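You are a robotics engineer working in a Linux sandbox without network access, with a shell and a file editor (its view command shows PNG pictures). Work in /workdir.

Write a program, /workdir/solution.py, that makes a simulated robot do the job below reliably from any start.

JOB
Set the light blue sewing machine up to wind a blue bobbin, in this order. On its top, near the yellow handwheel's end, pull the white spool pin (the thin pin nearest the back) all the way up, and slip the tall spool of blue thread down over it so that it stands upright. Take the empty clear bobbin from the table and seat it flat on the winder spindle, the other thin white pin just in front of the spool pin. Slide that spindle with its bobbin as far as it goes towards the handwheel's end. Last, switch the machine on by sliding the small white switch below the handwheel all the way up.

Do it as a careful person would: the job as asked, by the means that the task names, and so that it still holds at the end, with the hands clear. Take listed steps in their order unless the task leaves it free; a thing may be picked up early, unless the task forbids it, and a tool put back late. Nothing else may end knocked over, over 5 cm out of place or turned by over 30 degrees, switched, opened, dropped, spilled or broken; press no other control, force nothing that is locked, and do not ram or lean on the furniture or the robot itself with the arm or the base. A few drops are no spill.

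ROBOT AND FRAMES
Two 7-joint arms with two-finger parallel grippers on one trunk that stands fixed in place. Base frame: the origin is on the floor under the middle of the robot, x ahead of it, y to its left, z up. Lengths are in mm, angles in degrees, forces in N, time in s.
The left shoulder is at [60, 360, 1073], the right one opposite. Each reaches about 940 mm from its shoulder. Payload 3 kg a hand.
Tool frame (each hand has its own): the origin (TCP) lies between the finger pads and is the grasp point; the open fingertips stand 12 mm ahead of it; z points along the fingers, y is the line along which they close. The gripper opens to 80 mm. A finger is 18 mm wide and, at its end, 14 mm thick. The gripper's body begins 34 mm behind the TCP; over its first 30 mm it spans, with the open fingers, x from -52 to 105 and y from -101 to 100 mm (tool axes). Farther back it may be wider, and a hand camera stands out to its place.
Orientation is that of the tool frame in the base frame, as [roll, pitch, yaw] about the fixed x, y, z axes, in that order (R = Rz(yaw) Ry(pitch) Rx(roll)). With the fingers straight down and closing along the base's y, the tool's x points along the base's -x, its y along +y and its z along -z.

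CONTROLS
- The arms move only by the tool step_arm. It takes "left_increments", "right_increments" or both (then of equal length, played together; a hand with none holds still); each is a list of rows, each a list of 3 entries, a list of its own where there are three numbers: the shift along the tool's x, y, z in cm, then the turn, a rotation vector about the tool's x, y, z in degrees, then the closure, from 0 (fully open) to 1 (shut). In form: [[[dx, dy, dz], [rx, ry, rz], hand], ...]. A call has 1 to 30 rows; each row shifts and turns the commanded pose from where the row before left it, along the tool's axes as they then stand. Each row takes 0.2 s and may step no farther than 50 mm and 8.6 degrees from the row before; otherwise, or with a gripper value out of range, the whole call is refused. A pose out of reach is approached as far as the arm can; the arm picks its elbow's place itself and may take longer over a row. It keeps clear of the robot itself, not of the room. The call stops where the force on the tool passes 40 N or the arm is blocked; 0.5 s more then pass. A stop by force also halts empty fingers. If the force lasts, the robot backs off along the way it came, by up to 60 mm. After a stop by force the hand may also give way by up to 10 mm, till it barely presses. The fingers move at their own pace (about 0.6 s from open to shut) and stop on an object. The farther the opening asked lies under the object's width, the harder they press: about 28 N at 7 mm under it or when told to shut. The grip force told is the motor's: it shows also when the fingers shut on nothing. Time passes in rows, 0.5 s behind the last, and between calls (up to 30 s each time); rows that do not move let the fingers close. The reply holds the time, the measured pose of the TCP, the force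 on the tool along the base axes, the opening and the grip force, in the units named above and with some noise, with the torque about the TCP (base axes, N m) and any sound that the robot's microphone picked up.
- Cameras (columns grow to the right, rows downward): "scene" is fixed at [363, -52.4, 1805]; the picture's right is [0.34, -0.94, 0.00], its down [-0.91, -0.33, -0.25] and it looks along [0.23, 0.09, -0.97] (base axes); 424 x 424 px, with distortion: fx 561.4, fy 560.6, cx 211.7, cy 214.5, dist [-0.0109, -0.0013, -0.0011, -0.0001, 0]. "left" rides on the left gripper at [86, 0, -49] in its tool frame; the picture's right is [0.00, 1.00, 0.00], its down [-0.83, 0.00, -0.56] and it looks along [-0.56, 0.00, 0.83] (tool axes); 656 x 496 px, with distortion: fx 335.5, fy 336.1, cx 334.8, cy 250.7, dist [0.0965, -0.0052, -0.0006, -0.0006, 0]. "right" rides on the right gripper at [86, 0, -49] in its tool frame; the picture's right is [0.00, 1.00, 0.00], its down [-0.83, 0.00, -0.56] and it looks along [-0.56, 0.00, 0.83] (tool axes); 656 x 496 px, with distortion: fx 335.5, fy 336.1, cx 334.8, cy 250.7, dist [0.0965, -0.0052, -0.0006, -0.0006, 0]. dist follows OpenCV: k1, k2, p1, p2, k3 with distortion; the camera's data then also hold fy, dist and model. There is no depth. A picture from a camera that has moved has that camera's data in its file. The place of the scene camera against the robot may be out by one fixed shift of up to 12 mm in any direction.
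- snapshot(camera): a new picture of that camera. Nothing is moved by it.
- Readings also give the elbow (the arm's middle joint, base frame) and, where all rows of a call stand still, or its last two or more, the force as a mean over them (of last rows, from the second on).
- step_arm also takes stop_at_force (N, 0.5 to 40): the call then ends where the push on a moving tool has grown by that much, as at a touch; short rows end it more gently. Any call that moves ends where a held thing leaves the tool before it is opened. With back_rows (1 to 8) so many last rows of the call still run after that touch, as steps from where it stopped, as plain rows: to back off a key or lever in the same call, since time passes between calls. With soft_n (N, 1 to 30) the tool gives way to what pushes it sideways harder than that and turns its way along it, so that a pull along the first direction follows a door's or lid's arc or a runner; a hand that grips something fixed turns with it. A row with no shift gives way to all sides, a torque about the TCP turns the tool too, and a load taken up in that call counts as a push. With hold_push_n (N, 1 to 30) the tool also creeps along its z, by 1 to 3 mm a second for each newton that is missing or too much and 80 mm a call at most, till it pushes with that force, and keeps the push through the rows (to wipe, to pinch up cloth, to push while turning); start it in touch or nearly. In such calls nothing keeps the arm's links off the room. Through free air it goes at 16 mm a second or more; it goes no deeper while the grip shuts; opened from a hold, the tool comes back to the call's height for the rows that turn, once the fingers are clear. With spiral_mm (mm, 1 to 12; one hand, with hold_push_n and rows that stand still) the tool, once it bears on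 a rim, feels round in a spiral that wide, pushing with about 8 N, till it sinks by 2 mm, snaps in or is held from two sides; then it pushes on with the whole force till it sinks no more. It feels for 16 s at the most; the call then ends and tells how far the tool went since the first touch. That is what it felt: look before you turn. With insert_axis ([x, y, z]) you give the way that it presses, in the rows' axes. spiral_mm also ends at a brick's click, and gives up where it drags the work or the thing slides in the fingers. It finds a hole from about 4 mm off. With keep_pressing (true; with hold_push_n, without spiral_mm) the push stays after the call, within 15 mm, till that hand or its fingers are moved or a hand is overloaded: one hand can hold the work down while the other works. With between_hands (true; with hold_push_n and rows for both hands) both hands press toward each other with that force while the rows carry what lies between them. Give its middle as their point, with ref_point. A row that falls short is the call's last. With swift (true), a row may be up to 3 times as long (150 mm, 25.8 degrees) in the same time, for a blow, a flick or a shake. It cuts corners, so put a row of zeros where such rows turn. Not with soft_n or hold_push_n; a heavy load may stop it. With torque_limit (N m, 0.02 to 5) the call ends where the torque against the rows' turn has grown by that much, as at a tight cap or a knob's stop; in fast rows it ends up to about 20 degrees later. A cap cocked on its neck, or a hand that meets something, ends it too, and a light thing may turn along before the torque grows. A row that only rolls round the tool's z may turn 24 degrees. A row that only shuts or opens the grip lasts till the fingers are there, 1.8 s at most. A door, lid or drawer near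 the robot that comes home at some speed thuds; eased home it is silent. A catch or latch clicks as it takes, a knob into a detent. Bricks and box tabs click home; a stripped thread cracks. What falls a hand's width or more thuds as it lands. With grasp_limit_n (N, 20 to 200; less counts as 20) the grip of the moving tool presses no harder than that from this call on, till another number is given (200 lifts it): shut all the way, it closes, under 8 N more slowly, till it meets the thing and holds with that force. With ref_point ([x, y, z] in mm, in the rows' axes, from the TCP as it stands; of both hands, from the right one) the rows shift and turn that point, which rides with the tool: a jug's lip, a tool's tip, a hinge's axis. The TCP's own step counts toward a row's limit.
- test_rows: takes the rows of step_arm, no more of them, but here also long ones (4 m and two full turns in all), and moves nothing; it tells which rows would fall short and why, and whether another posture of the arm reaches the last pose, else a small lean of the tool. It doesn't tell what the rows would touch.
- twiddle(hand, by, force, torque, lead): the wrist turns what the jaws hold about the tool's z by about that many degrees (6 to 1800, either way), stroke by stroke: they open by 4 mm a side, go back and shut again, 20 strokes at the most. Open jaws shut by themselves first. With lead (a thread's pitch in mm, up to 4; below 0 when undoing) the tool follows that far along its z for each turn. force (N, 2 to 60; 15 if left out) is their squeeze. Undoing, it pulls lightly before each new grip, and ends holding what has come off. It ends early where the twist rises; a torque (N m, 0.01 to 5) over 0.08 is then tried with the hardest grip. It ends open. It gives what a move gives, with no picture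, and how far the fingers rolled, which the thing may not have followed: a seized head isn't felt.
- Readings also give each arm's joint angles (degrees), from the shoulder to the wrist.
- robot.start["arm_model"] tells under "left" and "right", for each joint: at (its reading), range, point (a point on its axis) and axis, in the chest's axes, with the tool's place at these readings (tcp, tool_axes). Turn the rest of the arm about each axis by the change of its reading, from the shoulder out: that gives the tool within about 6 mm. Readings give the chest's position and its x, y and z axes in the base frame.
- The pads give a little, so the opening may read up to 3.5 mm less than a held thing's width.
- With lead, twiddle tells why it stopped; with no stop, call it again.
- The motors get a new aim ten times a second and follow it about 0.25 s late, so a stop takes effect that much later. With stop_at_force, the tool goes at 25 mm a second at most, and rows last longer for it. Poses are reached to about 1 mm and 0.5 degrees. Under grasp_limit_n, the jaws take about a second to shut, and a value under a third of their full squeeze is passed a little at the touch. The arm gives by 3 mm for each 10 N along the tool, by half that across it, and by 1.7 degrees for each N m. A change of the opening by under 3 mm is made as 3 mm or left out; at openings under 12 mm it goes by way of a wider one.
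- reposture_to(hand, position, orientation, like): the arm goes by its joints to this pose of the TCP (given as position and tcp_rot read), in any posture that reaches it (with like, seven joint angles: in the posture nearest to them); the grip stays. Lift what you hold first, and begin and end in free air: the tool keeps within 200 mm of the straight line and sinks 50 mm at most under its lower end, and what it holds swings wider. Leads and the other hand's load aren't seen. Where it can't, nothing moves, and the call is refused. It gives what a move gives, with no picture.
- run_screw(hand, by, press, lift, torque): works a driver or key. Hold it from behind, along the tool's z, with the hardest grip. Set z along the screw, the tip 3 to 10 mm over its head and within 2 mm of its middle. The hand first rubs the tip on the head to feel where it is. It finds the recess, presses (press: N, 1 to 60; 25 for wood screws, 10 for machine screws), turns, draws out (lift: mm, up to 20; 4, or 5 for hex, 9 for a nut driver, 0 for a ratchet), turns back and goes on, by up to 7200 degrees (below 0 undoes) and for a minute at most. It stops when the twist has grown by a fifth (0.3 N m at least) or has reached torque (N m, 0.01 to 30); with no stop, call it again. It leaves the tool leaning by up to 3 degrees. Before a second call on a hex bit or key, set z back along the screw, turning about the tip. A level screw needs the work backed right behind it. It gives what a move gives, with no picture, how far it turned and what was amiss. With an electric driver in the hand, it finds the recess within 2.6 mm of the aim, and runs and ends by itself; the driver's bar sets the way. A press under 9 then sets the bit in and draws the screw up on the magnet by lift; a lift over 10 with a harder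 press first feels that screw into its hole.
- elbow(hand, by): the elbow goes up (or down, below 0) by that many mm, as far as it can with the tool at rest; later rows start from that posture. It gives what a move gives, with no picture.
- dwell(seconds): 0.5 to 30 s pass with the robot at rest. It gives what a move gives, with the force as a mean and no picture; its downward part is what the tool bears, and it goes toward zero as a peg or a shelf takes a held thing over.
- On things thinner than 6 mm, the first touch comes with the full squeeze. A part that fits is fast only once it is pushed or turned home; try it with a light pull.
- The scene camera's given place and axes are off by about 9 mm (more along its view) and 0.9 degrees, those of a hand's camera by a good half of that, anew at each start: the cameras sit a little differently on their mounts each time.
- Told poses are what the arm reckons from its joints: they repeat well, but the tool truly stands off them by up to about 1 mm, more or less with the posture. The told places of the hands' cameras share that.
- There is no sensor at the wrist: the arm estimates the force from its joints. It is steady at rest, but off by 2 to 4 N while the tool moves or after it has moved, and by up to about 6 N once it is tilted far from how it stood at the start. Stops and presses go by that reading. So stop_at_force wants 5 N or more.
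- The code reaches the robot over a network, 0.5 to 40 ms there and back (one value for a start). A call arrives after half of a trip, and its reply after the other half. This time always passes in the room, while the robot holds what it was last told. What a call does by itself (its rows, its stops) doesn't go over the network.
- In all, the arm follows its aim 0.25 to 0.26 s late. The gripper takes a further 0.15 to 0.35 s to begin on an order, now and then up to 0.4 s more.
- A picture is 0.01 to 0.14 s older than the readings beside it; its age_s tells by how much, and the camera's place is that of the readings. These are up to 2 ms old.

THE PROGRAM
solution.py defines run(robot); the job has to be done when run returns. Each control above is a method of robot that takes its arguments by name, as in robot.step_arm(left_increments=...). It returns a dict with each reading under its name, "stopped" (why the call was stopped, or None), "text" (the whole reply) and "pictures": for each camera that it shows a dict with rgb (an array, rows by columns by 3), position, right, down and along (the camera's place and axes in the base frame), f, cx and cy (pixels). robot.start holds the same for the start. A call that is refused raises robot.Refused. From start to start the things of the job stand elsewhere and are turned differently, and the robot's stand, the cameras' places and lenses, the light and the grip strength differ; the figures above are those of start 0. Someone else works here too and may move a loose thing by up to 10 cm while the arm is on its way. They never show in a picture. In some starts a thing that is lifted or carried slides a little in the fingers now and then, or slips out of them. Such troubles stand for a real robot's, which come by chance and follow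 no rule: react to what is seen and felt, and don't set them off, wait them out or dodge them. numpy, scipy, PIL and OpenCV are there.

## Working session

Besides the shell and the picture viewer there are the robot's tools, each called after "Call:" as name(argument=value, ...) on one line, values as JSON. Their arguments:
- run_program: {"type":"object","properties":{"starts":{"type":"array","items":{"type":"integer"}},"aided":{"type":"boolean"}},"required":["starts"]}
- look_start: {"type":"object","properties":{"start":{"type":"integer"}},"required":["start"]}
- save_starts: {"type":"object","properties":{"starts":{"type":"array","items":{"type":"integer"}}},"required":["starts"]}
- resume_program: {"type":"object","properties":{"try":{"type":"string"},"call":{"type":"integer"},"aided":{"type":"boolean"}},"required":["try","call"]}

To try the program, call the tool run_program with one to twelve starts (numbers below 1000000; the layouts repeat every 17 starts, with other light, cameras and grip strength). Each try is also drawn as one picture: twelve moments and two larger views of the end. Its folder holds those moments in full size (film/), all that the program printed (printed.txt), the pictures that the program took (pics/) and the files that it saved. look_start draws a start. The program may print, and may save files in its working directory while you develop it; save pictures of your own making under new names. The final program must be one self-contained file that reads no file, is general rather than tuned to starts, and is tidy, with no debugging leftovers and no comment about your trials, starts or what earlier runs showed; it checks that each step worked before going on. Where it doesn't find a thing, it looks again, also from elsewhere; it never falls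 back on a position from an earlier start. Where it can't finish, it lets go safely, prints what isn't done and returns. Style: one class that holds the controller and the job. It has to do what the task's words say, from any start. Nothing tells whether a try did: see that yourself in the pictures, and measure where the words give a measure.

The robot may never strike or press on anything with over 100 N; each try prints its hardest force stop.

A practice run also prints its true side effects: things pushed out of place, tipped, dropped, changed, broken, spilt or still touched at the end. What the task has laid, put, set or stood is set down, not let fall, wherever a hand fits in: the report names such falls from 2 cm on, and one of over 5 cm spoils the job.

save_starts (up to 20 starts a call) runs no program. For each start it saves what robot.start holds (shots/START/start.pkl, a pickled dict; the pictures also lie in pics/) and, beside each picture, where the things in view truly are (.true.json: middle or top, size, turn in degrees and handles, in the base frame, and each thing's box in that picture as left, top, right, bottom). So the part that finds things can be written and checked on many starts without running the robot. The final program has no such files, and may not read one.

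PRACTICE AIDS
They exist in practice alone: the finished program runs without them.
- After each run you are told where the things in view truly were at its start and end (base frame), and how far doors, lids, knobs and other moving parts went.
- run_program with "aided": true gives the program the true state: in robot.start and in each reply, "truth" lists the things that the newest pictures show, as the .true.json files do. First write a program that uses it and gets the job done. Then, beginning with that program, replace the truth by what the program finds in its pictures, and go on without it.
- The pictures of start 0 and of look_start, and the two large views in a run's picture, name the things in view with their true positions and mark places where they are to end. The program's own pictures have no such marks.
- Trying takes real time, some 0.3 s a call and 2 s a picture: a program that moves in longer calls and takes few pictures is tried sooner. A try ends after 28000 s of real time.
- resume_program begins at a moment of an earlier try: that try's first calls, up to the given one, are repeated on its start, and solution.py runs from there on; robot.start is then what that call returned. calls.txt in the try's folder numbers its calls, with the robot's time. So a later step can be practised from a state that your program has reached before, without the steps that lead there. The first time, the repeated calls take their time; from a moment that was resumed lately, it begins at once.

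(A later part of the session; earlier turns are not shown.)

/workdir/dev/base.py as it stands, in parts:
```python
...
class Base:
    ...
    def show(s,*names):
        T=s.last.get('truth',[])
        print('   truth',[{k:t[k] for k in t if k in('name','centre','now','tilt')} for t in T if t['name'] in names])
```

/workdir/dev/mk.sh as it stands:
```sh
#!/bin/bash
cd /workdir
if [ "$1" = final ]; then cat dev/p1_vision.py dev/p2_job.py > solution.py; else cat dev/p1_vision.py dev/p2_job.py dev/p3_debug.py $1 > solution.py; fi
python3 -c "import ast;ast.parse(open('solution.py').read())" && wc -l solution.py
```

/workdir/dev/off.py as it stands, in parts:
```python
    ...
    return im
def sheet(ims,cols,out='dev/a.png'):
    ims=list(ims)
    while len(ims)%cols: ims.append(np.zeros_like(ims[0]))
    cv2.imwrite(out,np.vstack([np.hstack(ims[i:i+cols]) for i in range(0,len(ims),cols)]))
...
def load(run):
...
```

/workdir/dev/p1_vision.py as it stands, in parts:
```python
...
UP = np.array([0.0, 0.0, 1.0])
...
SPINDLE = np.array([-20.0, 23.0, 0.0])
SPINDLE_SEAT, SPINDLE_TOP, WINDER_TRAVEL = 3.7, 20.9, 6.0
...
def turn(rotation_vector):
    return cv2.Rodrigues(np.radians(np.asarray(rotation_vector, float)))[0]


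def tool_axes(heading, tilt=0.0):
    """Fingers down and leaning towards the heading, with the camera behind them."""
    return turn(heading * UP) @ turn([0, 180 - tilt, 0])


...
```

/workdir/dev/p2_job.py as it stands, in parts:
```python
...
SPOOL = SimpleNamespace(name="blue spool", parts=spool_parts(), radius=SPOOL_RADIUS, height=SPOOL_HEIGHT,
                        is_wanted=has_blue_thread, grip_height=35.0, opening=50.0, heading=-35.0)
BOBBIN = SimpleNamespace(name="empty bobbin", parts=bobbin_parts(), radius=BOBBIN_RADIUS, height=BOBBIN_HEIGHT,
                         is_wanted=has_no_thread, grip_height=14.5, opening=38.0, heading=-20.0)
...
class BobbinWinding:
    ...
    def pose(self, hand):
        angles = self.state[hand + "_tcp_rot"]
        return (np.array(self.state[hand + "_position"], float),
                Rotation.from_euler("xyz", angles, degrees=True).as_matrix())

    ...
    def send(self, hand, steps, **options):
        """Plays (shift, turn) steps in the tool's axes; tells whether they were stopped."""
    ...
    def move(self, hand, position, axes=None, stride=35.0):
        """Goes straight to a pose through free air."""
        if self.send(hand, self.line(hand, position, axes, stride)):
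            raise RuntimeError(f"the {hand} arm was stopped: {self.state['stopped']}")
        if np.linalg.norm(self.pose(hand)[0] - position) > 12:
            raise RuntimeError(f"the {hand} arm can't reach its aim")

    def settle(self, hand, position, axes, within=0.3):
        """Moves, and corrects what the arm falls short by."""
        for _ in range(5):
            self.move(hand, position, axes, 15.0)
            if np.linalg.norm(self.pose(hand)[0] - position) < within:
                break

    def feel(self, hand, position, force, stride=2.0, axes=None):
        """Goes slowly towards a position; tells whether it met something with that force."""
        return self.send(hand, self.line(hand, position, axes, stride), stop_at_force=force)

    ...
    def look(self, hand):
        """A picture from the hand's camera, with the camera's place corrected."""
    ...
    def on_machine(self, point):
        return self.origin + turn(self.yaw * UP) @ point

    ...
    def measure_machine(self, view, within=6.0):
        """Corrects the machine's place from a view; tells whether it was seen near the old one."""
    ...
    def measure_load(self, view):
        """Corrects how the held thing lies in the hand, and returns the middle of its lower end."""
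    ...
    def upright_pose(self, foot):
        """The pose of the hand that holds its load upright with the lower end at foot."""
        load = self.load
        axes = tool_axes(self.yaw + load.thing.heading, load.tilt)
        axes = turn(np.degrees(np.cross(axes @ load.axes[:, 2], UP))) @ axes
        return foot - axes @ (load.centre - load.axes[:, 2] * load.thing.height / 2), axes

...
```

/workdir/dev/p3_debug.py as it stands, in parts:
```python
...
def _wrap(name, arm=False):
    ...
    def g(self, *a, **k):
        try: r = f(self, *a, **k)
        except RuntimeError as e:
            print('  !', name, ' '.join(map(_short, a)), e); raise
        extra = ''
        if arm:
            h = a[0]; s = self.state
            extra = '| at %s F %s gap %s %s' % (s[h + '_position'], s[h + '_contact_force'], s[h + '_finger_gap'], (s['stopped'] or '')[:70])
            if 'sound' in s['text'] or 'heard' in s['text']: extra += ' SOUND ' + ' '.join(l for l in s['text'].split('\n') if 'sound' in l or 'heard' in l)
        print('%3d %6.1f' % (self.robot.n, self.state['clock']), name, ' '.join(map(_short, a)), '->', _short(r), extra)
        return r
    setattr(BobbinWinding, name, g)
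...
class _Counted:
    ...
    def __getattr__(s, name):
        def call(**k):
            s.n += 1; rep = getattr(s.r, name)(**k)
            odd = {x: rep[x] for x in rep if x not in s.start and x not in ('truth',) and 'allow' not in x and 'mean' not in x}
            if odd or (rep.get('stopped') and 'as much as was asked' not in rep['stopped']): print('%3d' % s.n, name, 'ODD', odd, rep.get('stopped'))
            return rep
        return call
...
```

View /workdir/runs/006_start0/film.png

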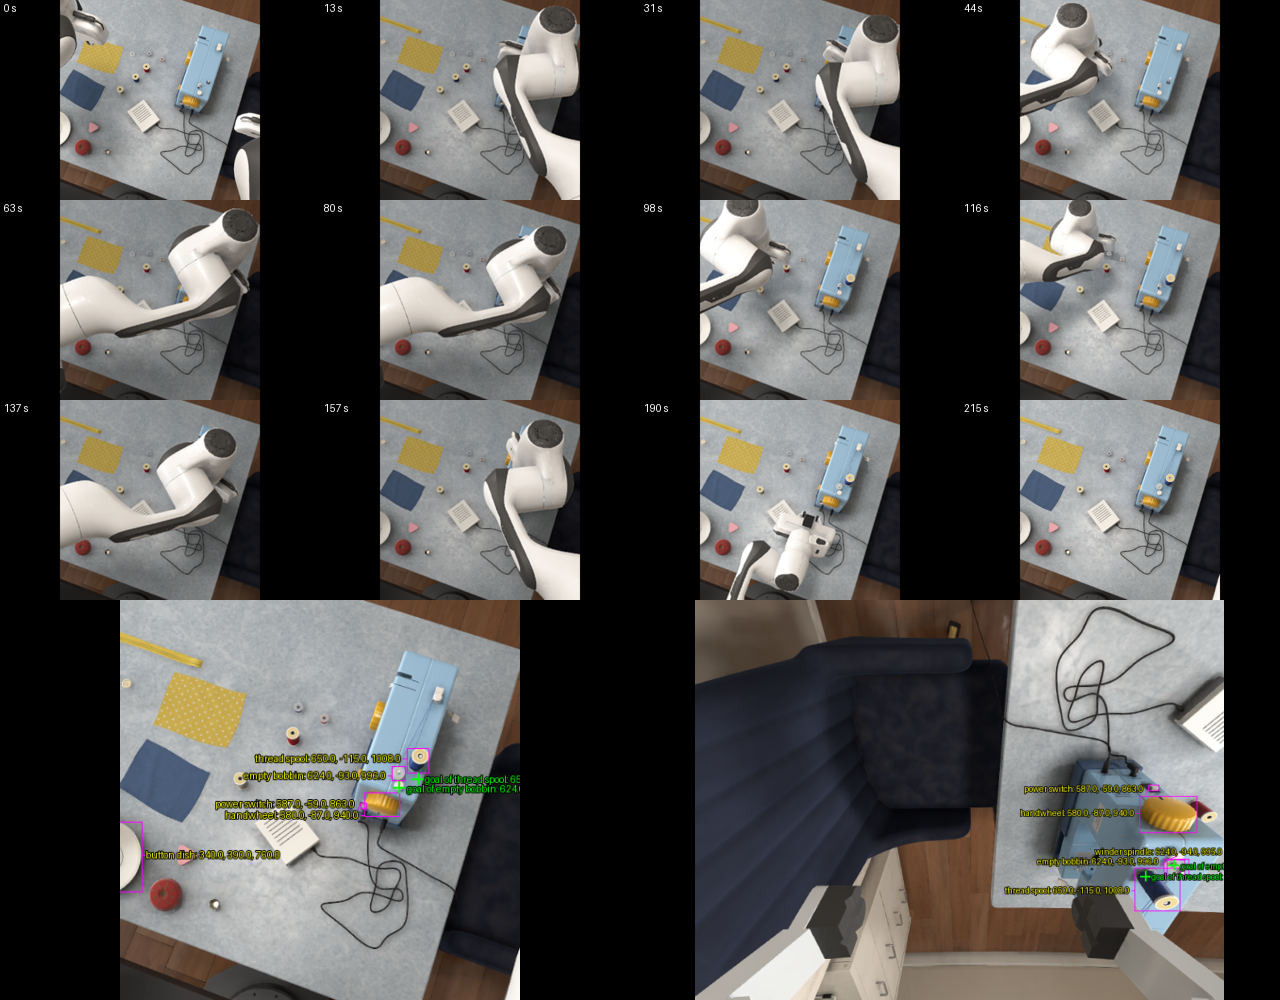

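```bash
cd /workdir && grep -v "ODD" runs/006_start0/printed.txt | cut -c1-230
```

```text
 10   10.8 search_view view [662.24 -94.35 963.  ] -> True 
 10   10.8 find_machine  -> None 
      fit measure_machine pic 13 [ 650.54 -116.9   985.47   -0.      0.07    0.45   -0.04   -0.  ] 0.72
      fit measure_machine pic 16 [ 650.54 -116.88  985.81   -0.03    0.09    0.5    -0.02   -0.  ] 0.71
      fit read_travel pic 16 [-0.06] 0.79
 16   16.7 read_travel view  32.00 -> -0.06 
 17   18.0 settle right [ 650.54 -116.88 1017.75] h-15/t0.1 -> None | at [650.6, -117.1, 1017.6] F [1.3, 1.3, 2.1] gap 20.0 
      fit measure_machine pic 19 [ 650.19 -116.88  985.92    0.2     0.26    0.4    -0.16    0.  ] 0.77
 20   20.8 feel right [ 650.19 -116.88 1000.36] 8 3 h-15/t0.1 -> False | at [650.0, -116.9, 1000.2] F [0.5, 3.2, 3.3] gap 20.0 
 21   21.6 settle right [ 650.19 -116.88 1000.36] h-15/t0.1 -> None | at [650.1, -116.9, 1000.5] F [0.5, 3.2, 3.3] gap 20.0 
 22   22.9 open_to right 0.00 -> None | at [650.1, -116.8, 1000.6] F [0.5, 3.6, 3.1] gap 4.3 
 23   25.4 feel right [ 650.1  -116.8  1029.66] 12 3 -> False | at [650.1, -116.7, 1029.9] F [-0.4, 1.5, -0.5] gap 4.3 
 24   28.5 feel right [ 650.1  -116.8  1035.66] 6 0.50 -> True | at [650.1, -116.8, 1032.5] F [-0.6, 1.2, -1.3] gap 4.3 stopped in row 12 (right hand): the force on the tool changed by as mu
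 25   29.8 open_to right 20.00 -> None | at [650.1, -116.9, 1032.5] F [0.2, 1.3, -0.3] gap 20.3 
      fit measure_machine pic 30 [ 650.75 -117.1   985.74    0.12    0.13    0.37   31.77    0.01] 0.77
      fit read_travel pic 30 [31.78] 0.84
 30   34.0 read_travel view  32.00 -> 31.78 
 35   40.8 survey blue spool -> [[645.51 151.48 771.71] [[[700.62 125.62 771.72] blue spool] [[575.45 190.28 771.73] blue spool] [[894.97 390.79 771.78] blue spool] [[898.5  -49.05 771.77] blue spool]]] 
 35   40.8 choose_grip blue spool [645.51 151.48 771.71] [[[700.62 125.62 771.72] blue spool] [[575.45 190.28 771.73] blue spool] [[894.97 390.79 771.78] blue spool] [[898.5  -49.05 771.77] blue spool]] 3 -> (-20 3) 
      fit locate pic 39 [645.3  150.68 771.71] 0.86
      fit locate pic 42 [645.38 150.95 771.8 ] 0.83
 43   50.6 feel left [645.38 150.95 784.8 ] 8 4 h-20/t3.0 -> False | at [645.2, 150.7, 784.0] F [-0.9, 0.1, 2.3] gap 50.0 
 44   51.4 settle left [645.38 150.95 784.8 ] h-20/t3.0 0.60 -> None | at [645.3, 150.9, 785.0] F [-0.9, 0.7, 1.6] gap 50.0 
 45   53.2 open_to left 0.00 -> None | at [646.1, 151.2, 784.8] F [-0.1, 0.5, 1.0] gap 25.4 
 53   63.5 settle left [ 651.51 -117.04 1083.03] h-35/t2.6 -> None | at [652.4, -116.8, 1083.0] F [0.2, 0.5, 0.4] gap 25.4 
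      fit measure_load pic 55 [ 0.84 -0.11 12.84 -0.02  0.07 -0.47] 0.72
      fit measure_machine pic 55 [ 650.08 -116.98  985.98   -0.03    0.1     0.26   31.78    0.  ] 0.73
 58   66.8 settle left [ 650.35 -117.03 1069.15] h-35/t2.7 -> None | at [650.2, -117.0, 1069.1] F [-0.3, 0.3, 0.0] gap 25.4 
      fit measure_load pic 60 [ 0.81  0.01 12.8  -0.   -0.03  0.12] 0.72
      fit measure_machine pic 60 [ 649.97 -117.01  986.12   -0.03    0.12    0.3    31.68    0.  ] 0.72
 61   69.5 feel left [ 650.15 -117.14 1062.94] 6 1.50 h-35/t2.6 -> False | at [650.8, -116.7, 1063.3] F [0.1, 0.6, 1.8] gap 25.4 
 62   71.1 feel left [ 650.15 -117.14 1056.94] 6 1.50 h-35/t2.6 -> False | at [650.1, -117.8, 1056.5] F [-0.3, 0.6, 1.2] gap 25.4 
 63   73.2 feel left [ 650.15 -117.14 1044.94] 6 1.50 h-35/t2.6 -> False | at [650.7, -116.7, 1045.0] F [-0.5, 0.3, 1.4] gap 25.4 
 64   75.5 feel left [ 650.15 -117.14 1032.94] 6 1.50 h-35/t2.6 -> False | at [649.5, -117.1, 1033.8] F [-0.8, 0.3, 2.4] gap 25.4 
 65   77.6 feel left [ 650.15 -117.14 1022.94] 6 1.50 h-35/t2.6 -> False | at [650.5, -117.0, 1022.6] F [-0.7, -0.4, 1.2] gap 25.4 
 66   79.8 feel left [ 650.15 -117.14 1018.94] 5 0.50 -> False | at [650.3, -117.0, 1020.8] F [-0.9, 0.2, 4.3] gap 25.4 
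 67   80.9 open_to left 40 -> None | at [650.4, -117.9, 1018.0] F [-0.5, 0.7, -0.1] gap 40.3 
      fit measure_machine pic 72 [ 650.16 -117.06  986.16   -0.03   -0.02    0.33   31.78    0.  ] 0.69
 81   97.6 survey empty bobbin -> [[744.99 207.67 755.94] [[[699.78 125.48 772.16] blue spool] [[574.97 190.1  772.16] blue spool] [[896.43 389.94 772.2 ] blue spool] [[700.2  125.99 772.14] blue spool] [[575.23 190.58 772.16] blu
 81   97.6 choose_grip empty bobbin [744.99 207.67 755.94] [[[699.78 125.48 772.16] blue spool] [[574.97 190.1  772.16] blue spool] [[896.43 389.94 772.2 ] blue spool] [[700.2  125.99 772.14] blue spool] [[575.23 190.58 772.16] bl
      fit locate pic 85 [745.33 207.49 755.76] 0.74
      fit locate pic 88 [745.65 207.34 755.46] 0.83
 93  109.1 settle left [745.65 207.34 778.16] h10/t0.0 -> None | at [746.5, 207.2, 778.3] F [-0.6, 1.1, 0.5] gap 38.2 
 94  112.3 feel left [745.65 207.34 759.16] 6 1.50 -> True | at [744.7, 206.8, 762.8] F [-1.0, 1.0, 1.4] gap 38.2 stopped in row 13 (left hand): the force on the tool changed by as muc
 96  114.4 open_to left 0.00 -> None | at [744.6, 206.9, 763.6] F [0.2, 1.1, 1.0] gap 19.3 
101  123.4 settle left [ 628.9   -94.04 1039.  ] h-20/t0.4 -> None | at [628.7, -94.1, 1039.0] F [-1.0, 1.2, 0.6] gap 19.3 
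      fit measure_load pic 103 [-1.11 -0.24  8.18  0.1   0.55 -0.02] 0.74
      fit measure_machine pic 103 [ 650.07 -116.78  986.06   -0.11    0.06    0.33   31.78    0.  ] 0.70
108  128.2 settle left [ 628.91  -93.23 1024.92] h-20/t0.6 -> None | at [628.6, -93.1, 1024.8] F [-0.8, 0.2, 1.6] gap 19.3 
      fit measure_load pic 110 [-1.06 -0.05  8.27  0.13 -0.09  0.04] 0.73
      fit measure_machine pic 110 [ 650.2  -116.74  986.09   -0.1     0.1     0.24   31.78    0.01] 0.68
115  133.0 settle left [ 629.07  -93.37 1025.05] h-20/t0.5 -> None | at [629.2, -93.7, 1024.9] F [-1.2, -0.5, -0.1] gap 19.3 
      fit measure_load pic 117 [-1.18 -0.12  8.2  -0.06 -0.03 -0.03] 0.72
      fit measure_machine pic 117 [ 650.23 -116.67  986.03   -0.08    0.07    0.31   31.78    0.01] 0.68
118  136.7 feel left [ 628.99  -93.22 1000.03] 8 1 h-20/t0.5 -> True | at [628.8, -93.3, 1020.4] F [-0.7, 0.1, 2.4] gap 19.3 stopped in row 10 (left hand): the force on the tool changed by as muc
121  139.0 open_to left 26 -> None | at [628.7, -93.3, 1020.4] F [-0.7, 0.0, 2.0] gap 26.3 
      fit measure_machine pic 125 [ 650.24 -116.6   986.06   -0.02    0.05    0.47   31.78    0.01] 0.60
      fit measure_machine pic 130 [ 650.07 -117.16  986.85    0.01    0.1    -0.06   31.78    0.01] 0.55
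      fit measure_machine pic 133 [ 650.42 -115.97  986.48   -0.02    0.06    0.49   31.78    0.01] 0.56
138  160.6 settle right [ 630.22  -93.14 1031.48] h-49/t0.1 -> None | at [629.7, -93.4, 1031.8] F [-1.1, 1.2, 1.6] gap 13.7 
      fit measure_machine pic 140 [ 650.83 -115.94  985.89   -0.04   -0.      0.86   31.78    0.  ] 0.53
141  163.0 open_to right 9.00 -> None | at [629.7, -93.4, 1031.8] F [-1.0, 1.2, 1.3] gap 9.4 
146  166.6 settle right [ 630.48  -93.24 1021.19] h-49/t0.1 -> None | at [630.8, -93.0, 1021.7] F [0.6, 0.7, 1.8] gap 9.4 
147  170.0 feel right [ 630.48  -93.24 1008.19] 10 1 -> True | at [631.0, -92.8, 1013.8] F [-1.0, 1.8, 2.8] gap 9.4 stopped in row 14 (right hand): the force on the tool changed by as mu
151  172.9 open_to right 0.00 -> None | at [630.3, -94.2, 1014.6] F [-1.2, 0.4, 2.1] gap 4.1 
152  177.0 feel right [ 621.3   -94.33 1014.6 ] 7 0.50 -> True | at [624.2, -93.9, 1014.7] F [0.8, 2.5, 1.6] gap 4.1 stopped in row 18 (right hand): the force on the tool changed by as mu SOUND heard: click
155  179.2 open_to right 14.00 -> None | at [624.2, -93.9, 1014.7] F [0.8, 2.5, 1.6] gap 14.0 
      fit measure_machine pic 159 [ 650.68 -115.86  985.89   -0.06   -0.01    1.04   31.78    6.  ] 0.55
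      fit read_travel pic 159 [6.03] 0.30
159  184.2 read_travel view  6.00 -> 6.03 
      fit read_switch pic 163 [ 650.86 -115.13  985.61   -0.02] 0.92
163  191.4 read_switch  -> -0.02 
167  194.8 settle right [559.89 -34.46 840.82] h1/t55.0 -> None | at [559.8, -34.7, 840.8] F [-0.7, 1.6, 1.3] gap 40.1 
      fit read_switch pic 169 [ 650.59 -115.41  985.89   -0.29] 0.88
169  195.8 read_switch  -> -0.29 
170  198.0 feel right [574.62 -34.47 841.1 ] 6 2 h1/t55.0 -> False | at [574.6, -34.7, 841.0] F [-2.3, 0.9, 0.1] gap 40.1 
175  201.6 settle right [574.62 -34.47 841.1 ] h1/t55.0 -> None | at [574.6, -34.7, 841.2] F [-1.1, 0.9, 1.0] gap 40.1 
178  206.4 feel right [574.62 -34.47 861.1 ] 8 1 -> True | at [574.6, -35.0, 853.6] F [-5.0, 1.1, -2.4] gap 40.1 stopped in row 16 (right hand): the force on the tool changed by as mu SOUND heard: click
      fit read_switch pic 183 [ 650.92 -115.33  985.62   10.01] 0.92
183  210.2 read_switch  -> 10.01 
camera errors {'left': (array([-2.11, -0.06, -1.06,  0.03, -0.15,  0.13]), array([0.1 , 0.09, 0.19, 0.03, 0.02, 0.05])), 'right': (array([-2.53,  1.35,  6.08, -0.01, -0.08,  0.2 ]), array([0.12, 0.18, 0.12, 0.07, 0.01, 0.2 ]))}
```

```bash
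cd /workdir && cat > dev/show.py <<'EOF'
# show.py run cols size k  n[,cx,cy] ...   (marks drawn unless n starts with 'r')
import sys,pickle,cv2,numpy as np,glob
run=sys.argv[1]; cols=int(sys.argv[2]); S=int(sys.argv[3]); k=float(sys.argv[4]); ims=[]
def one(run,a):
    V={v['n']:v for v in pickle.load(open(run+'/views.pkl','rb'))}
    raw=a[0]=='r'; p=a.lstrip('r').split(','); n=int(p[0]); v=V[n]
    f=glob.glob(f'{run}/pics/{n:03d}_*.png')[0]; im=cv2.imread(f)
    P=np.vstack(v['marks']) if v['marks'] else np.array([[328.,248]])
    c=np.array(p[1:3],float) if len(p)>1 else (P.min(0)+P.max(0))/2
    im=cv2.warpAffine(im,np.array([[k,0,S/2-k*c[0]],[0,k,S/2-k*c[1]]]),(S,S),flags=cv2.INTER_CUBIC)
    if not raw:
        for x,y in np.round((P-c)*k+S/2).astype(int): cv2.circle(im,(int(x),int(y)),0,(0,0,255),-1)
    cv2.putText(im,run.split('/')[-1]+' '+f.split('/')[-1],(3,12),0,0.4,(0,0,255),1); return im
for a in sys.argv[5:]:
    if a.startswith('runs/'): run=a
    else: ims.append(one(run,a))
while len(ims)%cols: ims.append(np.zeros_like(ims[0]))
cv2.imwrite('dev/a.png',np.vstack([np.hstack(ims[i:i+cols]) for i in range(0,len(ims),cols)]))
EOF
python3 dev/show.py runs/006_start0 4 440 2.2 72 117 120,335,350 125 130 133 140 149,335,380 154,335,380 159 177,300,360 180,300,360; grep ODD runs/006_start0/printed.txt | grep -v taken | cut -c1-150
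```

```text
 24 step_arm ODD {'stopped in row 12 (right hand)': "the force on the tool changed by as much as was asked; the commanded pose now lies on the row's l
 94 step_arm ODD {'stopped in row 13 (left hand)': "the force on the tool changed by as much as was asked; the commanded pose now lies on the row's li
118 step_arm ODD {'stopped in row 10 (left hand)': "the force on the tool changed by as much as was asked; the commanded pose now lies on the row's li
142 step_arm ODD {'heard': 'click'} None
147 step_arm ODD {'stopped in row 14 (right hand)': "the force on the tool changed by as much as was asked; the commanded pose now lies on the row's l
152 step_arm ODD {'heard': 'click', 'stopped in row 18 (right hand)': "the force on the tool changed by as much as was asked; the commanded pose now l
178 step_arm ODD {'heard': 'click', 'stopped in row 16 (right hand)': "the force on the tool changed by as much as was asked; the commanded pose now lTraceback (most recent call last):
  File "/workdir/dev/show.py", line 16, in <module>
    else: ims.append(one(run,a))
                     ~~~^^^^^^^
  File "/workdir/dev/show.py", line 7, in one
    f=glob.glob(f'{run}/pics/{n:03d}_*.png')[0]; im=cv2.imread(f)
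      ~~~~~~~~~~~~~~~~~~~~~~~~~~~~~~~~~~~~~~^^^
IndexError: list index out of range
```

View /workdir/dev/a.png

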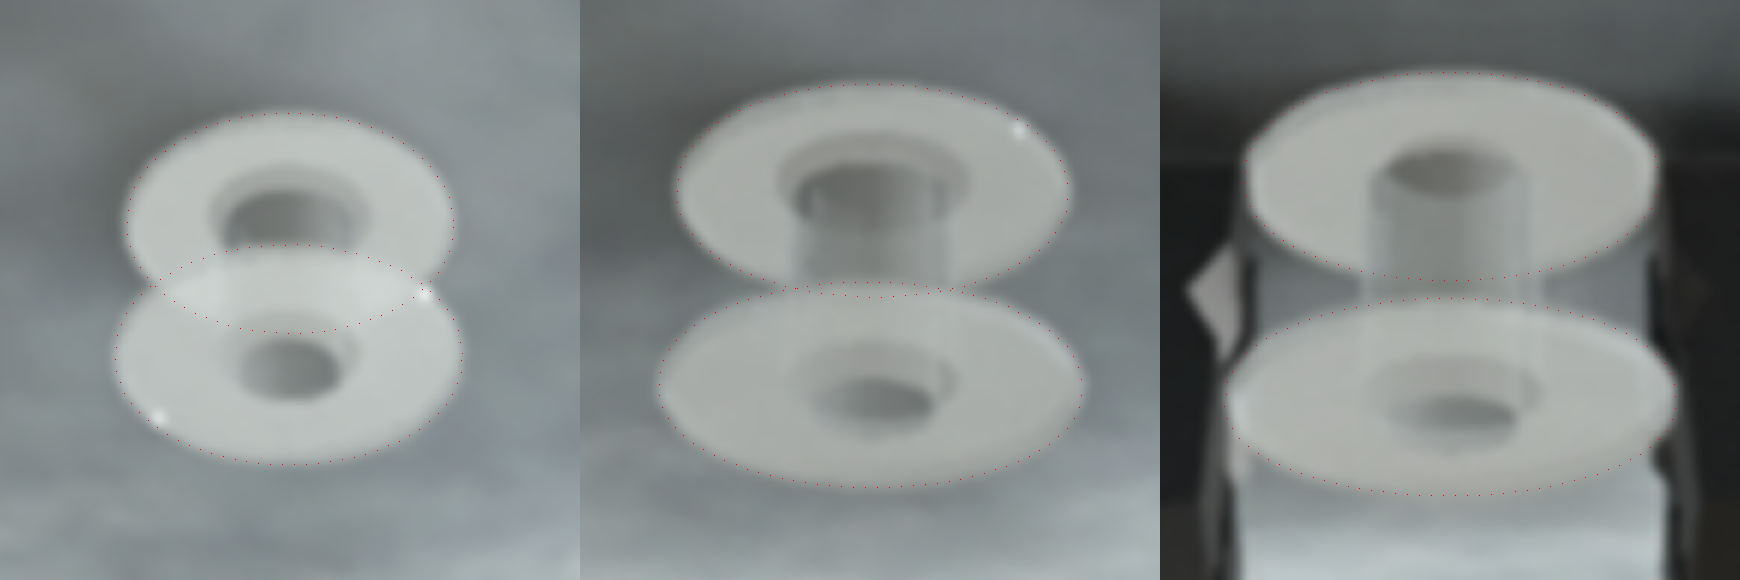

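```bash
cd /workdir && ls runs/006_start0/pics | grep png | tr '\n' ' ' && sed -n '1,12p;140,146p' runs/006_start0/calls.txt | cut -c1-150 && python3 - <<'EOF'
s=open('dev/show.py').read()
s=s.replace("f=glob.glob(f'{run}/pics/{n:03d}_*.png')[0]","f=sorted(glob.glob(f'{run}/pics/*.png'),key=lambda f:int(f.split('/')[-1].split('_')[0]))[-len(V):][list(V).index(n)]")
s=s.replace("f.split('/')[-1],(3,12)","str(n)+' '+f.split('/')[-1],(3,12)")
open('dev/show.py','w').write(s)
EOF
python3 dev/show.py runs/006_start0 4 440 2.2 72 117 120,335,350 125 130 133 140 149,335,380 154,335,380 159 177,300,360 180,300,360
```

```text
000_left.png 000_right.png 000_scene.png 003_left.png 007_right.png 008_scene.png 011_right.png 015_right.png 018_right.png 022_right.png 035_right.png 041_left.png 046_left.png 049_left.png 065_left.png 071_left.png 086_left.png 089_left.png 093_left.png 097_left.png 102_left.png 105_left.png 123_left.png 131_left.png 138_left.png 142_left.png 147_left.png 153_right.png 157_right.png 164_right.png 174_right.png 180_right.png 185_right.png 190_right.png 196_right.png 205_right.png 208_right.png 211_right.png 1 1.7 s step_arm
2 2.8 s dwell
3 2.8 s snapshot
4 5.0 s step_arm
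5 6.0 s dwell
6 6.1 s snapshot
7 6.5 s snapshot
8 9.8 s step_arm
9 10.8 s dwell
10 10.8 s snapshot
11 12.9 s step_arm
12 13.9 s dwell
140 161.6 s snapshot
141 163.0 s step_arm
142 163.7 s step_arm
143 164.4 s step_arm
144 165.2 s step_arm
145 165.9 s step_arm
146 166.6 s step_arm
```

View /workdir/dev/a.png

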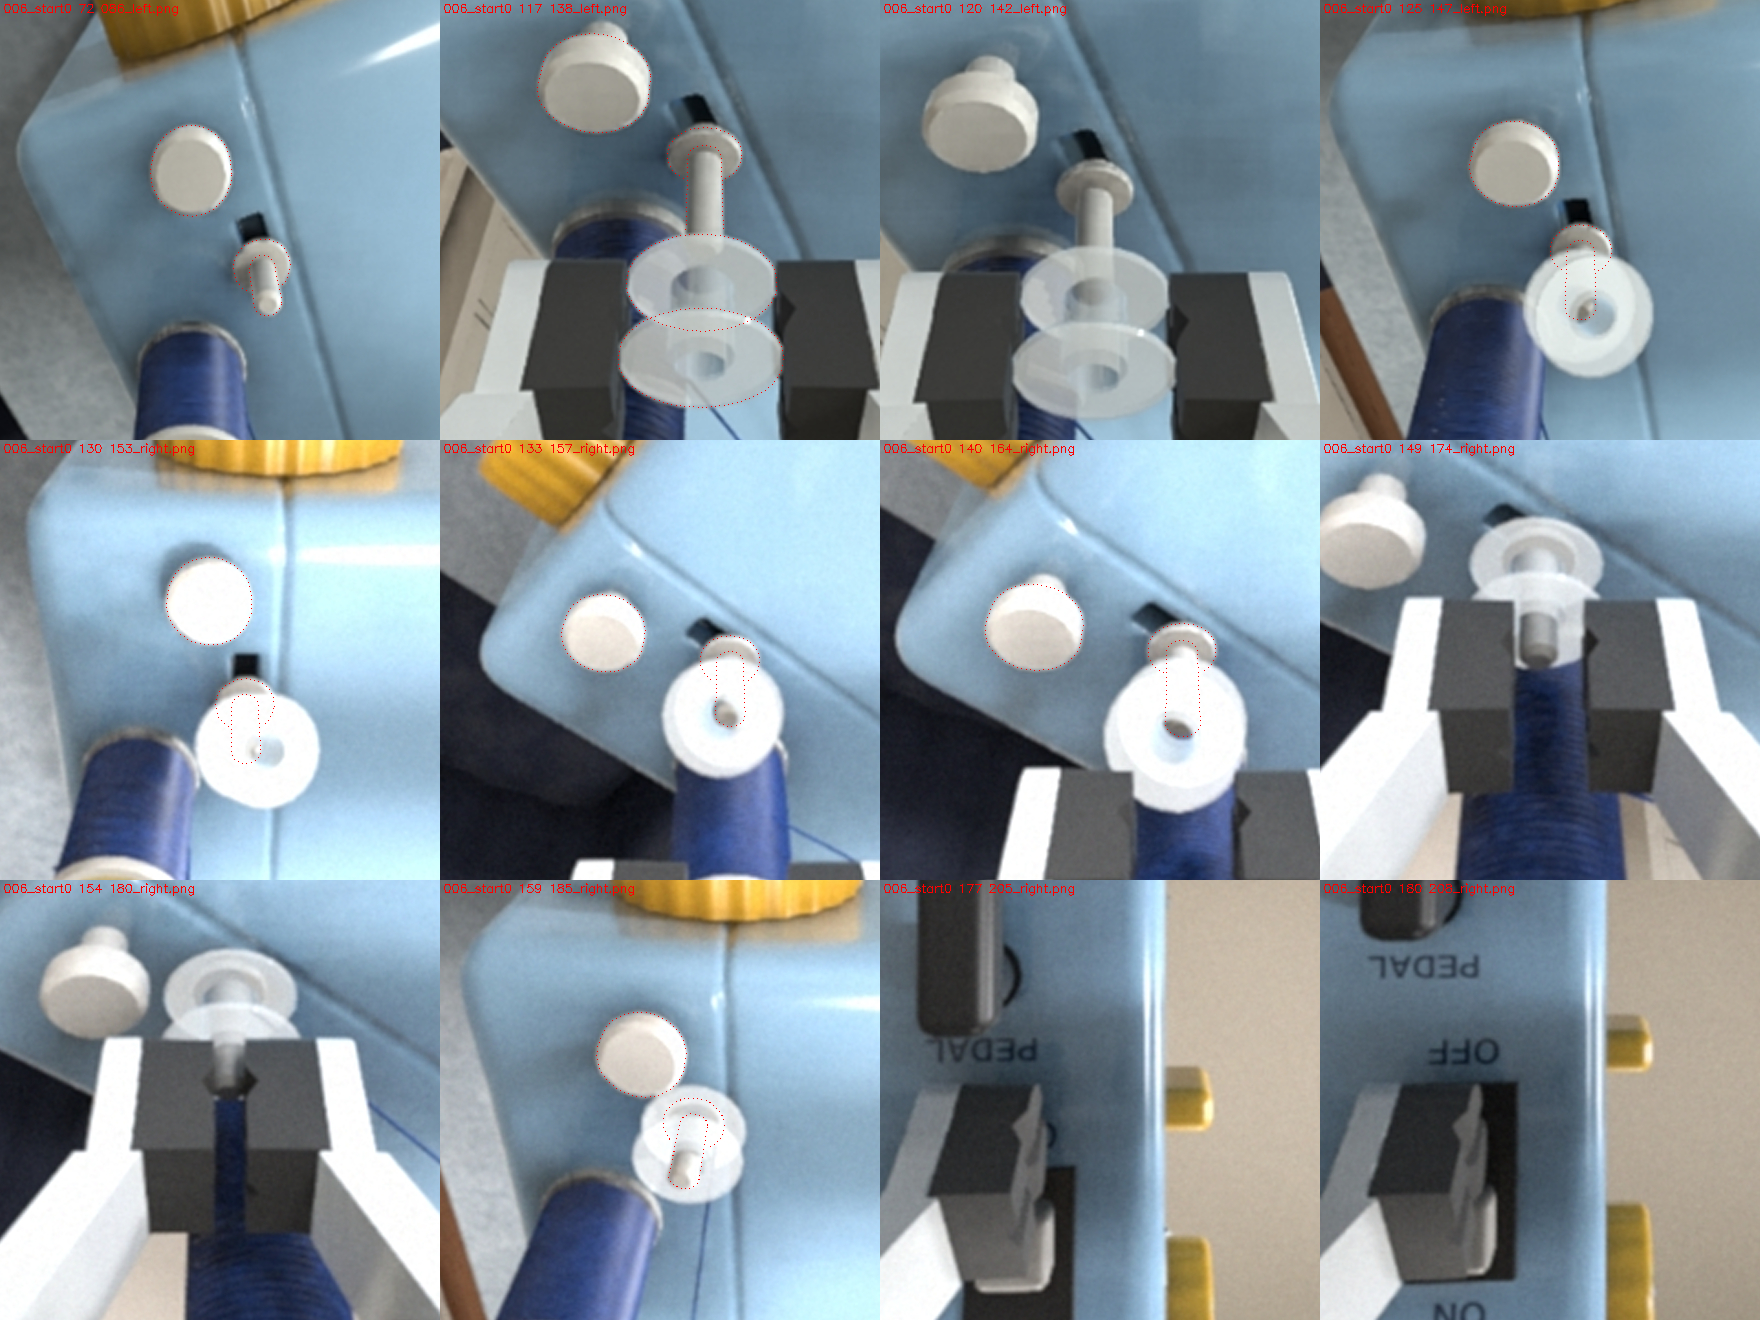

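```bash
cd /workdir && python3 - <<'EOF'
s=open('dev/p3_debug.py').read()
old=s[s.index("            odd = {x"):s.index("            return rep")]
s=s.replace(old,"""            if rep.get('heard') or (rep.get('stopped') and 'as much as was asked' not in rep['stopped']): print('%3d' % s.n, name, 'EVENT', rep.get('heard'), rep.get('stopped'))
""")
s=s.replace("""            if 'sound' in s['text'] or 'heard' in s['text']: extra += ' SOUND ' + ' '.join(l for l in s['text'].split('\\n') if 'sound' in l or 'heard' in l)\n""","")
s=s.replace("(s['stopped'] or '')[:70]","(s['stopped'] or '')[:17]")
open('dev/p3_debug.py','w').write(s)
EOF
cat > dev/x1.py <<'EOF'
def _main(j):
    j.state=j.robot.dwell(seconds=.5)
    j.camera_errors['left']=[np.array([-2.11, -0.06, -1.06,  0.03, -0.15,  0.13])]
    j.origin,j.yaw,j.lift=np.array([650.23,-116.67,986.03]),0.31,31.8; j.mounted=[SPOOL]; j.opening['left']=0
    j.load=SimpleNamespace(thing=BOBBIN,tilt=0,centre=np.array([-1.18,-.12,8.2]),axes=tool_axes(-20,.5).T)
    top=SPINDLE+SPINDLE_TOP*UP; H=turn(-20*UP)
    out=[]
    for du,dv in [(0,0),(.5,0),(-.5,0),(1,0),(-1,0),(0,.5),(0,-.5),(1.5,0),(0,1),(0,-1),(.5,.5),(.5,-.5),(0,0)]:
        off=H@[du,dv,0]
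        p,ax=j.upright_pose(j.on_machine(top)+off+2*UP)
        j.settle('left',p,ax,.2)
        hit=j.feel('left',p-6*UP,6,.7,ax)
        q,a=j.pose('left'); foot=q+a@(j.load.centre-j.load.axes[:,2]*5.8)
        out.append((du,dv,hit,H.T@(foot-j.on_machine(top))))
        j.move('left',q+(p[2]-q[2])*UP,None,2)
    v=j.look('left'); j.measure_load(v); j.measure_machine(v)
    for o in out: print(o)
EOF
dev/mk.sh dev/x1.py
```

```text
894 solution.py
```

Call:
resume_program(try="006_start0", call=117)

```text
start 0: the program ran to its end; ended at 227 s after 94 calls; force stops 0; side effects: bobbin empty is still touched; power switch was not taken as far as it goes; picture: runs/007_start0/film.png
truly, at the start (base frame, mm): spool pin middle [650.0, -117.0, 978.0], slid to -0.0 (shut 0.0, open 32.0); thread spool middle [645.0, 151.0, 772.0], turned 108.0 degrees; spool pin seat top [650.0, -117.0, 986.0], turned -180.0 degrees; empty bobbin middle [745.0, 207.0, 756.0], turned 53.0 degrees; winder spindle seat top [630.0, -94.0, 990.0], turned -180.0 degrees; power switch middle [587.0, -59.0, 853.0], slid to -0.0 (shut 0.0, open 10.0); winder spindle middle [630.0, -94.0, 995.0], turned to -0.0 degrees (shut 0.0, open 360.0); handwheel middle [580.0, -87.0, 940.0], turned to -0.0 degrees (shut 0.0, open 360.0); stitch dial middle [726.0, -30.0, 947.0], turned to 40.0 degrees (shut 0.0, open 280.0); sewing machine middle [727.0, -87.0, 875.0], turned -180.0 degrees; power plug middle [580.0, -107.0, 802.0], turned -90.0 degrees; pedal plug middle [582.0, -65.0, 809.0], turned -90.0 degrees; reverse lever middle [645.0, -37.0, 851.0], slid to -0.0 (shut 0.0, open 12.0); tension dial middle [783.0, -46.0, 954.0], turned to 80.0 degrees (shut 0.0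, open 160.0); presser foot lever middle [799.0, -159.0, 885.0], turned to -0.0 degrees (shut 0.0, open 55.0); thread spool middle [575.0, 190.0, 772.0], turned 180.0 degrees
truly, at the end (base frame, mm): thread spool middle [650.0, -117.0, 1008.0], turned 93.0 degrees; spool pin seat top [650.0, -117.0, 986.0], turned 180.0 degrees; empty bobbin middle [630.0, -93.0, 1015.0], turned 24.0 degrees; winder spindle seat top [630.0, -94.0, 990.0], turned 180.0 degrees; power switch middle [587.0, -59.0, 853.0], slid to -0.0 (shut 0.0, open 10.0); winder spindle middle [630.0, -94.0, 995.0], turned to -22.3 degrees (shut 0.0, open 360.0); handwheel middle [580.0, -87.0, 940.0], turned to -0.0 degrees (shut 0.0, open 360.0); stitch dial middle [726.0, -30.0, 947.0], turned to 40.0 degrees (shut 0.0, open 280.0); sewing machine middle [727.0, -87.0, 875.0], turned 180.0 degrees; pedal plug middle [582.0, -65.0, 809.0], turned -90.0 degrees; power plug middle [580.0, -107.0, 802.0], turned -90.0 degrees; presser foot lever middle [799.0, -159.0, 885.0], turned to -0.0 degrees (shut 0.0, open 55.0); presser foot middle [800.0, -112.0, 843.0], slid to -0.0 (shut 0.0, open 8.0); pedal cord middle [466.0, -128.0, 753.0]; pedal tread middle [509.0, 67.0, 772.0], turned to -0.0 degrees (shut 0.0, open 7.0); foot pedal middle [506.0, 63.0, 761.0], turned 147.0 degrees
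truly, parts that move: spool pin slides from 0 (shut) to 32 (open) mm: -0 at the start, -0 to 32 on the way, 32 at the end; power switch slides from 0 (shut) to 10 (open) mm: -0 at the start, -0 to -0 on the way, -0 at the end; winder spindle turns from 0 (shut) to 360 (open) degrees: -0 at the start, -22.3 to -0 on the way, -22.3 at the end; handwheel turns from 0 (shut) to 360 (open) degrees: -0 at the start, -0 to -0 on the way, -0 at the end; stitch dial turns from 0 (shut) to 280 (open) degrees: 40 at the start, 40 to 40 on the way, 40 at the end; reverse lever slides from 0 (shut) to 12 (open) mm: -0 at the start, -0 to -0 on the way, -0 at the end; tension dial turns from 0 (shut) to 160 (open) degrees: 80 at the start, 80 to 80 on the way, 80 at the end; presser foot lever turns from 0 (shut) to 55 (open) degrees: -0 at the start, -0 to -0 on the way, -0 at the end
 gap 19.3 stopped in row 10
 55  188.5 settle left [ 630.38  -93.76 1022.92] h-20/t0.5 0.20 -> None | at [630.3, -93.4, 1022.3] F [0.9, 0.5, 2.1] gap 19.3 
 56  190.6 feel left [ 630.38  -93.76 1016.92] 6 0.70 h-20/t0.5 -> False | at [630.6, -94.2, 1020.5] F [0.3, 1.5, 6.2] gap 19.3 
 62  195.2 settle left [ 629.31  -92.3  1022.92] h-20/t0.5 0.20 -> None | at [628.9, -92.3, 1022.6] F [-0.7, -0.2, 0.7] gap 19.3 
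 63  197.7 feel left [ 629.31  -92.3  1016.92] 6 0.70 h-20/t0.5 -> True | at [628.7, -92.0, 1020.6] F [-0.7, -0.3, 1.8] gap 19.3 stopped in row 9 
 69  202.2 settle left [ 628.63  -94.18 1022.92] h-20/t0.5 0.20 -> None | at [628.4, -93.7, 1022.9] F [-0.5, 0.9, 0.1] gap 19.3 
 70  204.4 feel left [ 628.63  -94.18 1016.92] 6 0.70 h-20/t0.5 -> True | at [628.2, -93.6, 1020.4] F [-0.2, 0.7, 1.3] gap 19.3 stopped in row 9 
 76  209.0 settle left [ 629.61  -92.95 1022.92] h-20/t0.5 0.20 -> None | at [629.7, -93.0, 1022.7] F [-1.1, 0.0, 0.6] gap 19.3 
 77  211.3 feel left [ 629.61  -92.95 1016.92] 6 0.70 h-20/t0.5 -> False | at [629.8, -93.2, 1017.3] F [-1.5, 0.1, 0.6] gap 19.3 
 83  216.2 settle left [ 629.27  -93.88 1022.92] h-20/t0.5 0.20 -> None | at [628.8, -93.1, 1022.9] F [0.5, 0.1, 0.5] gap 19.3 
 84  218.2 feel left [ 629.27  -93.88 1016.92] 6 0.70 h-20/t0.5 -> True | at [628.8, -94.2, 1020.6] F [0.2, 0.8, 1.4] gap 19.3 stopped in row 7 
 90  222.7 settle left [ 628.97  -93.24 1022.92] h-20/t0.5 0.20 -> None | at [628.8, -94.0, 1022.3] F [0.0, 1.9, 0.9] gap 19.3 
 91  224.9 feel left [ 628.97  -93.24 1016.92] 6 0.70 h-20/t0.5 -> False | at [629.3, -93.1, 1017.2] F [0.2, 1.9, 1.3] gap 19.3 
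      fit measure_load pic 94 [-0.93 -0.29  8.4  -0.11 -0.09  0.16] 0.74
      fit measure_machine pic 94 [ 650.04 -116.83  985.93   -0.08    0.11    0.17   31.8     0.01] 0.69
(0, 0, False, array([-0.15, -0.01, -0.21]))
(0.5, 0, False, array([ 0.37,  0.16, -4.42]))
(-0.5, 0, True, array([-0.46, -0.54, -0.42]))
(1, 0, False, array([ 0.85, -0.3 , -4.32]))
(-1, 0, True, array([-1.31,  0.39, -0.41]))
(0, 0.5, True, array([ 0.25,  0.9 , -0.22]))
(0, -0.5, True, array([ 0.15, -0.33, -1.12]))
(1.5, 0, False, array([ 1.88, -0.34, -0.42]))
(0, 1, True, array([-0.68,  1.07, -0.32]))
(0, -1, True, array([-0.6 , -0.59, -0.52]))
(0.5, 0.5, False, array([ 0.77,  0.32, -3.62]))
(0.5, -0.5, True, array([ 0.17, -0.96, -0.32]))
(0, 0, False, array([ 0.26,  0.25, -3.72]))
camera errors {'left': (array([-2.11, -0.06, -1.06,  0.03, -0.15,  0.13]), array([0., 0., 0., 0., 0., 0.]))}
```

```bash
cd /workdir && cat > dev/x1.py <<'EOF'
def _main(j):
    j.state=j.robot.dwell(seconds=.5)
    j.camera_errors['left']=[np.array([-2.11, -0.06, -1.06,  0.03, -0.15,  0.13])]
    j.origin,j.yaw,j.lift=np.array([650.23,-116.67,986.03]),0.31,31.8; j.mounted=[SPOOL]; j.opening['left']=0
    j.load=SimpleNamespace(thing=BOBBIN,tilt=0,centre=np.array([-1.18,-.12,8.2]),axes=tool_axes(-20,.5).T)
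    top=SPINDLE+SPINDLE_TOP*UP; H=turn(-20*UP)
    out=[]
    for du,dv in [(-.5,0),(0,1),(2,0),(-1,-1),(.5,0)]:
        off=H@[du,dv,0]
        p,ax=j.upright_pose(j.on_machine(top)+off+2*UP)
        j.settle('left',p,ax,.5)
        t=j.state['clock']
        j.send('left',[(np.zeros(3),np.zeros(3))]*2,hold_push_n=10,spiral_mm=3,insert_axis=(-UP@ax).tolist())
        s=j.state; print({k:s[k] for k in s if k not in('text','pictures','arm_model') and not k.startswith('right') and not k.startswith('chest') and 'joint' not in k})
        q,a=j.pose('left'); foot=q+a@(j.load.centre-j.load.axes[:,2]*5.8)
        out.append((du,dv,H.T@(foot-j.on_machine(top)),s['clock']-t))
        j.move('left',q+(p[2]+2-q[2])*UP,None,2)
        v=j.look('left'); j.measure_load(v); j.measure_machine(v)
    for o in out: print(o)
EOF
dev/mk.sh dev/x1.py
```

```text
896 solution.py
```

Call:
resume_program(try="006_start0", call=117)

```text
start 0: the program ran to its end; ended at 227 s after 36 calls; force stops 0; side effects: bobbin empty is still touched; power switch was not taken as far as it goes; picture: runs/008_start0/film.png
truly, at the start (base frame, mm): spool pin middle [650.0, -117.0, 978.0], slid to -0.0 (shut 0.0, open 32.0); thread spool middle [645.0, 151.0, 772.0], turned 108.0 degrees; spool pin seat top [650.0, -117.0, 986.0], turned -180.0 degrees; empty bobbin middle [745.0, 207.0, 756.0], turned 53.0 degrees; winder spindle seat top [630.0, -94.0, 990.0], turned -180.0 degrees; power switch middle [587.0, -59.0, 853.0], slid to -0.0 (shut 0.0, open 10.0); winder spindle middle [630.0, -94.0, 995.0], turned to -0.0 degrees (shut 0.0, open 360.0); handwheel middle [580.0, -87.0, 940.0], turned to -0.0 degrees (shut 0.0, open 360.0); stitch dial middle [726.0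, -30.0, 947.0], turned to 40.0 degrees (shut 0.0, open 280.0); sewing machine middle [727.0, -87.0, 875.0], turned -180.0 degrees; power plug middle [580.0, -107.0, 802.0], turned -90.0 degrees; pedal plug middle [582.0, -65.0, 809.0], turned -90.0 degrees; reverse lever middle [645.0, -37.0, 851.0], slid to -0.0 (shut 0.0, open 12.0); tension dial middle [783.0, -46.0, 954.0], turned to 80.0 degrees (shut 0.0, open 160.0); presser foot lever middle [799.0, -159.0, 885.0], turned to -0.0 degrees (shut 0.0, open 55.0); thread spool middle [575.0, 190.0, 772.0], turned 180.0 degrees
truly, at the end (base frame, mm): thread spool middle [650.0, -112.0, 1009.0], turned 93.0 degrees; spool pin seat top [650.0, -113.0, 987.0], turned 180.0 degrees; empty bobbin middle [630.0, -89.0, 1010.0], turned 24.0 degrees; winder spindle seat top [630.0, -90.0, 991.0], turned 180.0 degrees; bobbin winder middle [630.0, -90.0, 988.0], slid to -0.0 (shut 0.0, open 6.0); power switch middle [587.0, -57.0, 853.0], slid to -0.0 (shut 0.0, open 10.0); winder spindle middle [630.0, -90.0, 996.0], turned to -6.3 degrees (shut 0.0, open 360.0); handwheel middle [580.0, -83.0, 941.0], turned to -0.0 degrees (shut 0.0, open 360.0); stitch dial middle [726.0, -27.0, 947.0], turned to 40.0 degrees (shut 0.0, open 280.0); sewing machine middle [727.0, -84.0, 876.0], turned 180.0 degrees; pedal plug middle [582.0, -64.0, 810.0], turned -90.0 degrees; power plug middle [579.0, -106.0, 803.0], turned -90.0 degrees; presser foot lever middle [799.0, -157.0, 887.0], turned to -0.0 degrees (shut 0.0, open 55.0); presser foot middle [800.0, -111.0, 845.0], slid to -0.0 (shut 0.0, open 8.0); pedal cord middle [466.0, -128.0, 753.0]; pedal tread middle [509.0, 67.0, 772.0], turned to -0.0 degrees (shut 0.0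, open 7.0)
truly, parts that move: spool pin slides from 0 (shut) to 32 (open) mm: -0 at the start, -0 to 32 on the way, 31.9 at the end; power switch slides from 0 (shut) to 10 (open) mm: -0 at the start, -0 to -0 on the way, -0 at the end; winder spindle turns from 0 (shut) to 360 (open) degrees: -0 at the start, -19.1 to -0 on the way, -6.3 at the end; handwheel turns from 0 (shut) to 360 (open) degrees: -0 at the start, -0 to -0 on the way, -0 at the end; stitch dial turns from 0 (shut) to 280 (open) degrees: 40 at the start, 40 to 40 on the way, 40 at the end; reverse lever slides from 0 (shut) to 12 (open) mm: -0 at the start, -0 to -0 on the way, -0 at the end; tension dial turns from 0 (shut) to 160 (open) degrees: 80 at the start, 80 to 80 on the way, 80 at the end; presser foot lever turns from 0 (shut) to 55 (open) degrees: -0 at the start, -0 to -0 on the way, -0 at the end
d': 'click, click, click, click'}
      fit measure_load pic 24 [-1.27 -0.11  8.16  0.08  0.2   0.34] 0.78
      fit measure_machine pic 24 [ 650.17 -115.81  986.18   -0.11    0.17    0.12   31.8     0.01] 0.67
 27  195.5 settle left [ 627.54  -92.89 1023.02] h-20/t1.0 0.50 -> None | at [627.6, -93.0, 1022.6] F [0.4, 2.3, 0.9] gap 19.3 
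 28 step_arm EVENT None stopped in row 2 (left hand): it sank and bears again, or is held from two sides; the commanded pose is now the measured one
{'stopped': 'stopped in row 2 (left hand): it sank and bears again, or is held from two sides; the commanded pose is now the measured one', 'clock': 200.2, 'left_position': [629.5, -93.6, 1003.2], 'left_tcp_rot': [-179.8, 1.0, 160.2], 'left_contact_force': [-0.5, 1.4, 3.1], 'left_mean force': [-1.52, 1.51, 7.39], 'left_wrist_torque': [-0.23, -0.01, 0.16], 'left_finger_gap': 19.3, 'left_grasp_force': 27.8, 'left_elbow': [270.0, 221.0, 1280.9], 'the left tool went since the first touch': [2.0, -0.9, -17.2], 'stopped in row 2 (left hand)': 'it sank and bears again, or is held from two sides; the commanded pose is now the measured one'}
      fit measure_load pic 31 [-0.94 -0.45  8.26 -0.08  0.02  0.22] 0.73
      fit measure_machine pic 31 [ 649.9  -116.71  985.99   -0.08    0.13    0.25   31.8     0.01] 0.69
 32  204.8 settle left [ 629.38  -93.19 1022.93] h-20/t1.1 0.50 -> None | at [629.2, -93.6, 1022.9] F [-1.6, 0.8, 1.3] gap 19.3 
 33 step_arm EVENT click, click, click, click None
{'stopped': None, 'clock': 223.1, 'left_position': [629.7, -89.8, 1003.6], 'left_tcp_rot': [-179.7, 1.5, 158.8], 'left_contact_force': [-0.9, -7.2, 9.1], 'left_mean force': [-1.86, -2.27, 8.11], 'left_wrist_torque': [0.27, -0.16, 0.13], 'left_finger_gap': 19.3, 'left_grasp_force': 28.1, 'left_elbow': [267.9, 223.8, 1285.0], 'the left tool went since the first touch': [0.5, 3.1, 0.6], 'heard': 'click, click, click, click'}
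      fit measure_load pic 36 [-0.95 -0.11  8.14  0.02  0.43 -0.17] 0.79
      fit measure_machine pic 36 [ 649.89 -112.44  987.07   -0.13    0.11   -0.04   31.8     0.01] 0.67
(-0.5, 0, array([  0.82,   0.43, -17.52]), 4.599999999999994)
(0, 1, array([ 1.18,  4.69, -0.96]), 17.099999999999994)
(2, 0, array([  0.99,   0.87, -18.02]), 18.299999999999983)
(-1, -1, array([  1.08,  -1.09, -17.82]), 4.699999999999989)
(0.5, 0, array([ -0.27,   3.16, -17.32]), 18.299999999999983)
camera errors {'left': (array([-2.11, -0.06, -1.06,  0.03, -0.15,  0.13]), array([0., 0., 0., 0., 0., 0.]))}
```

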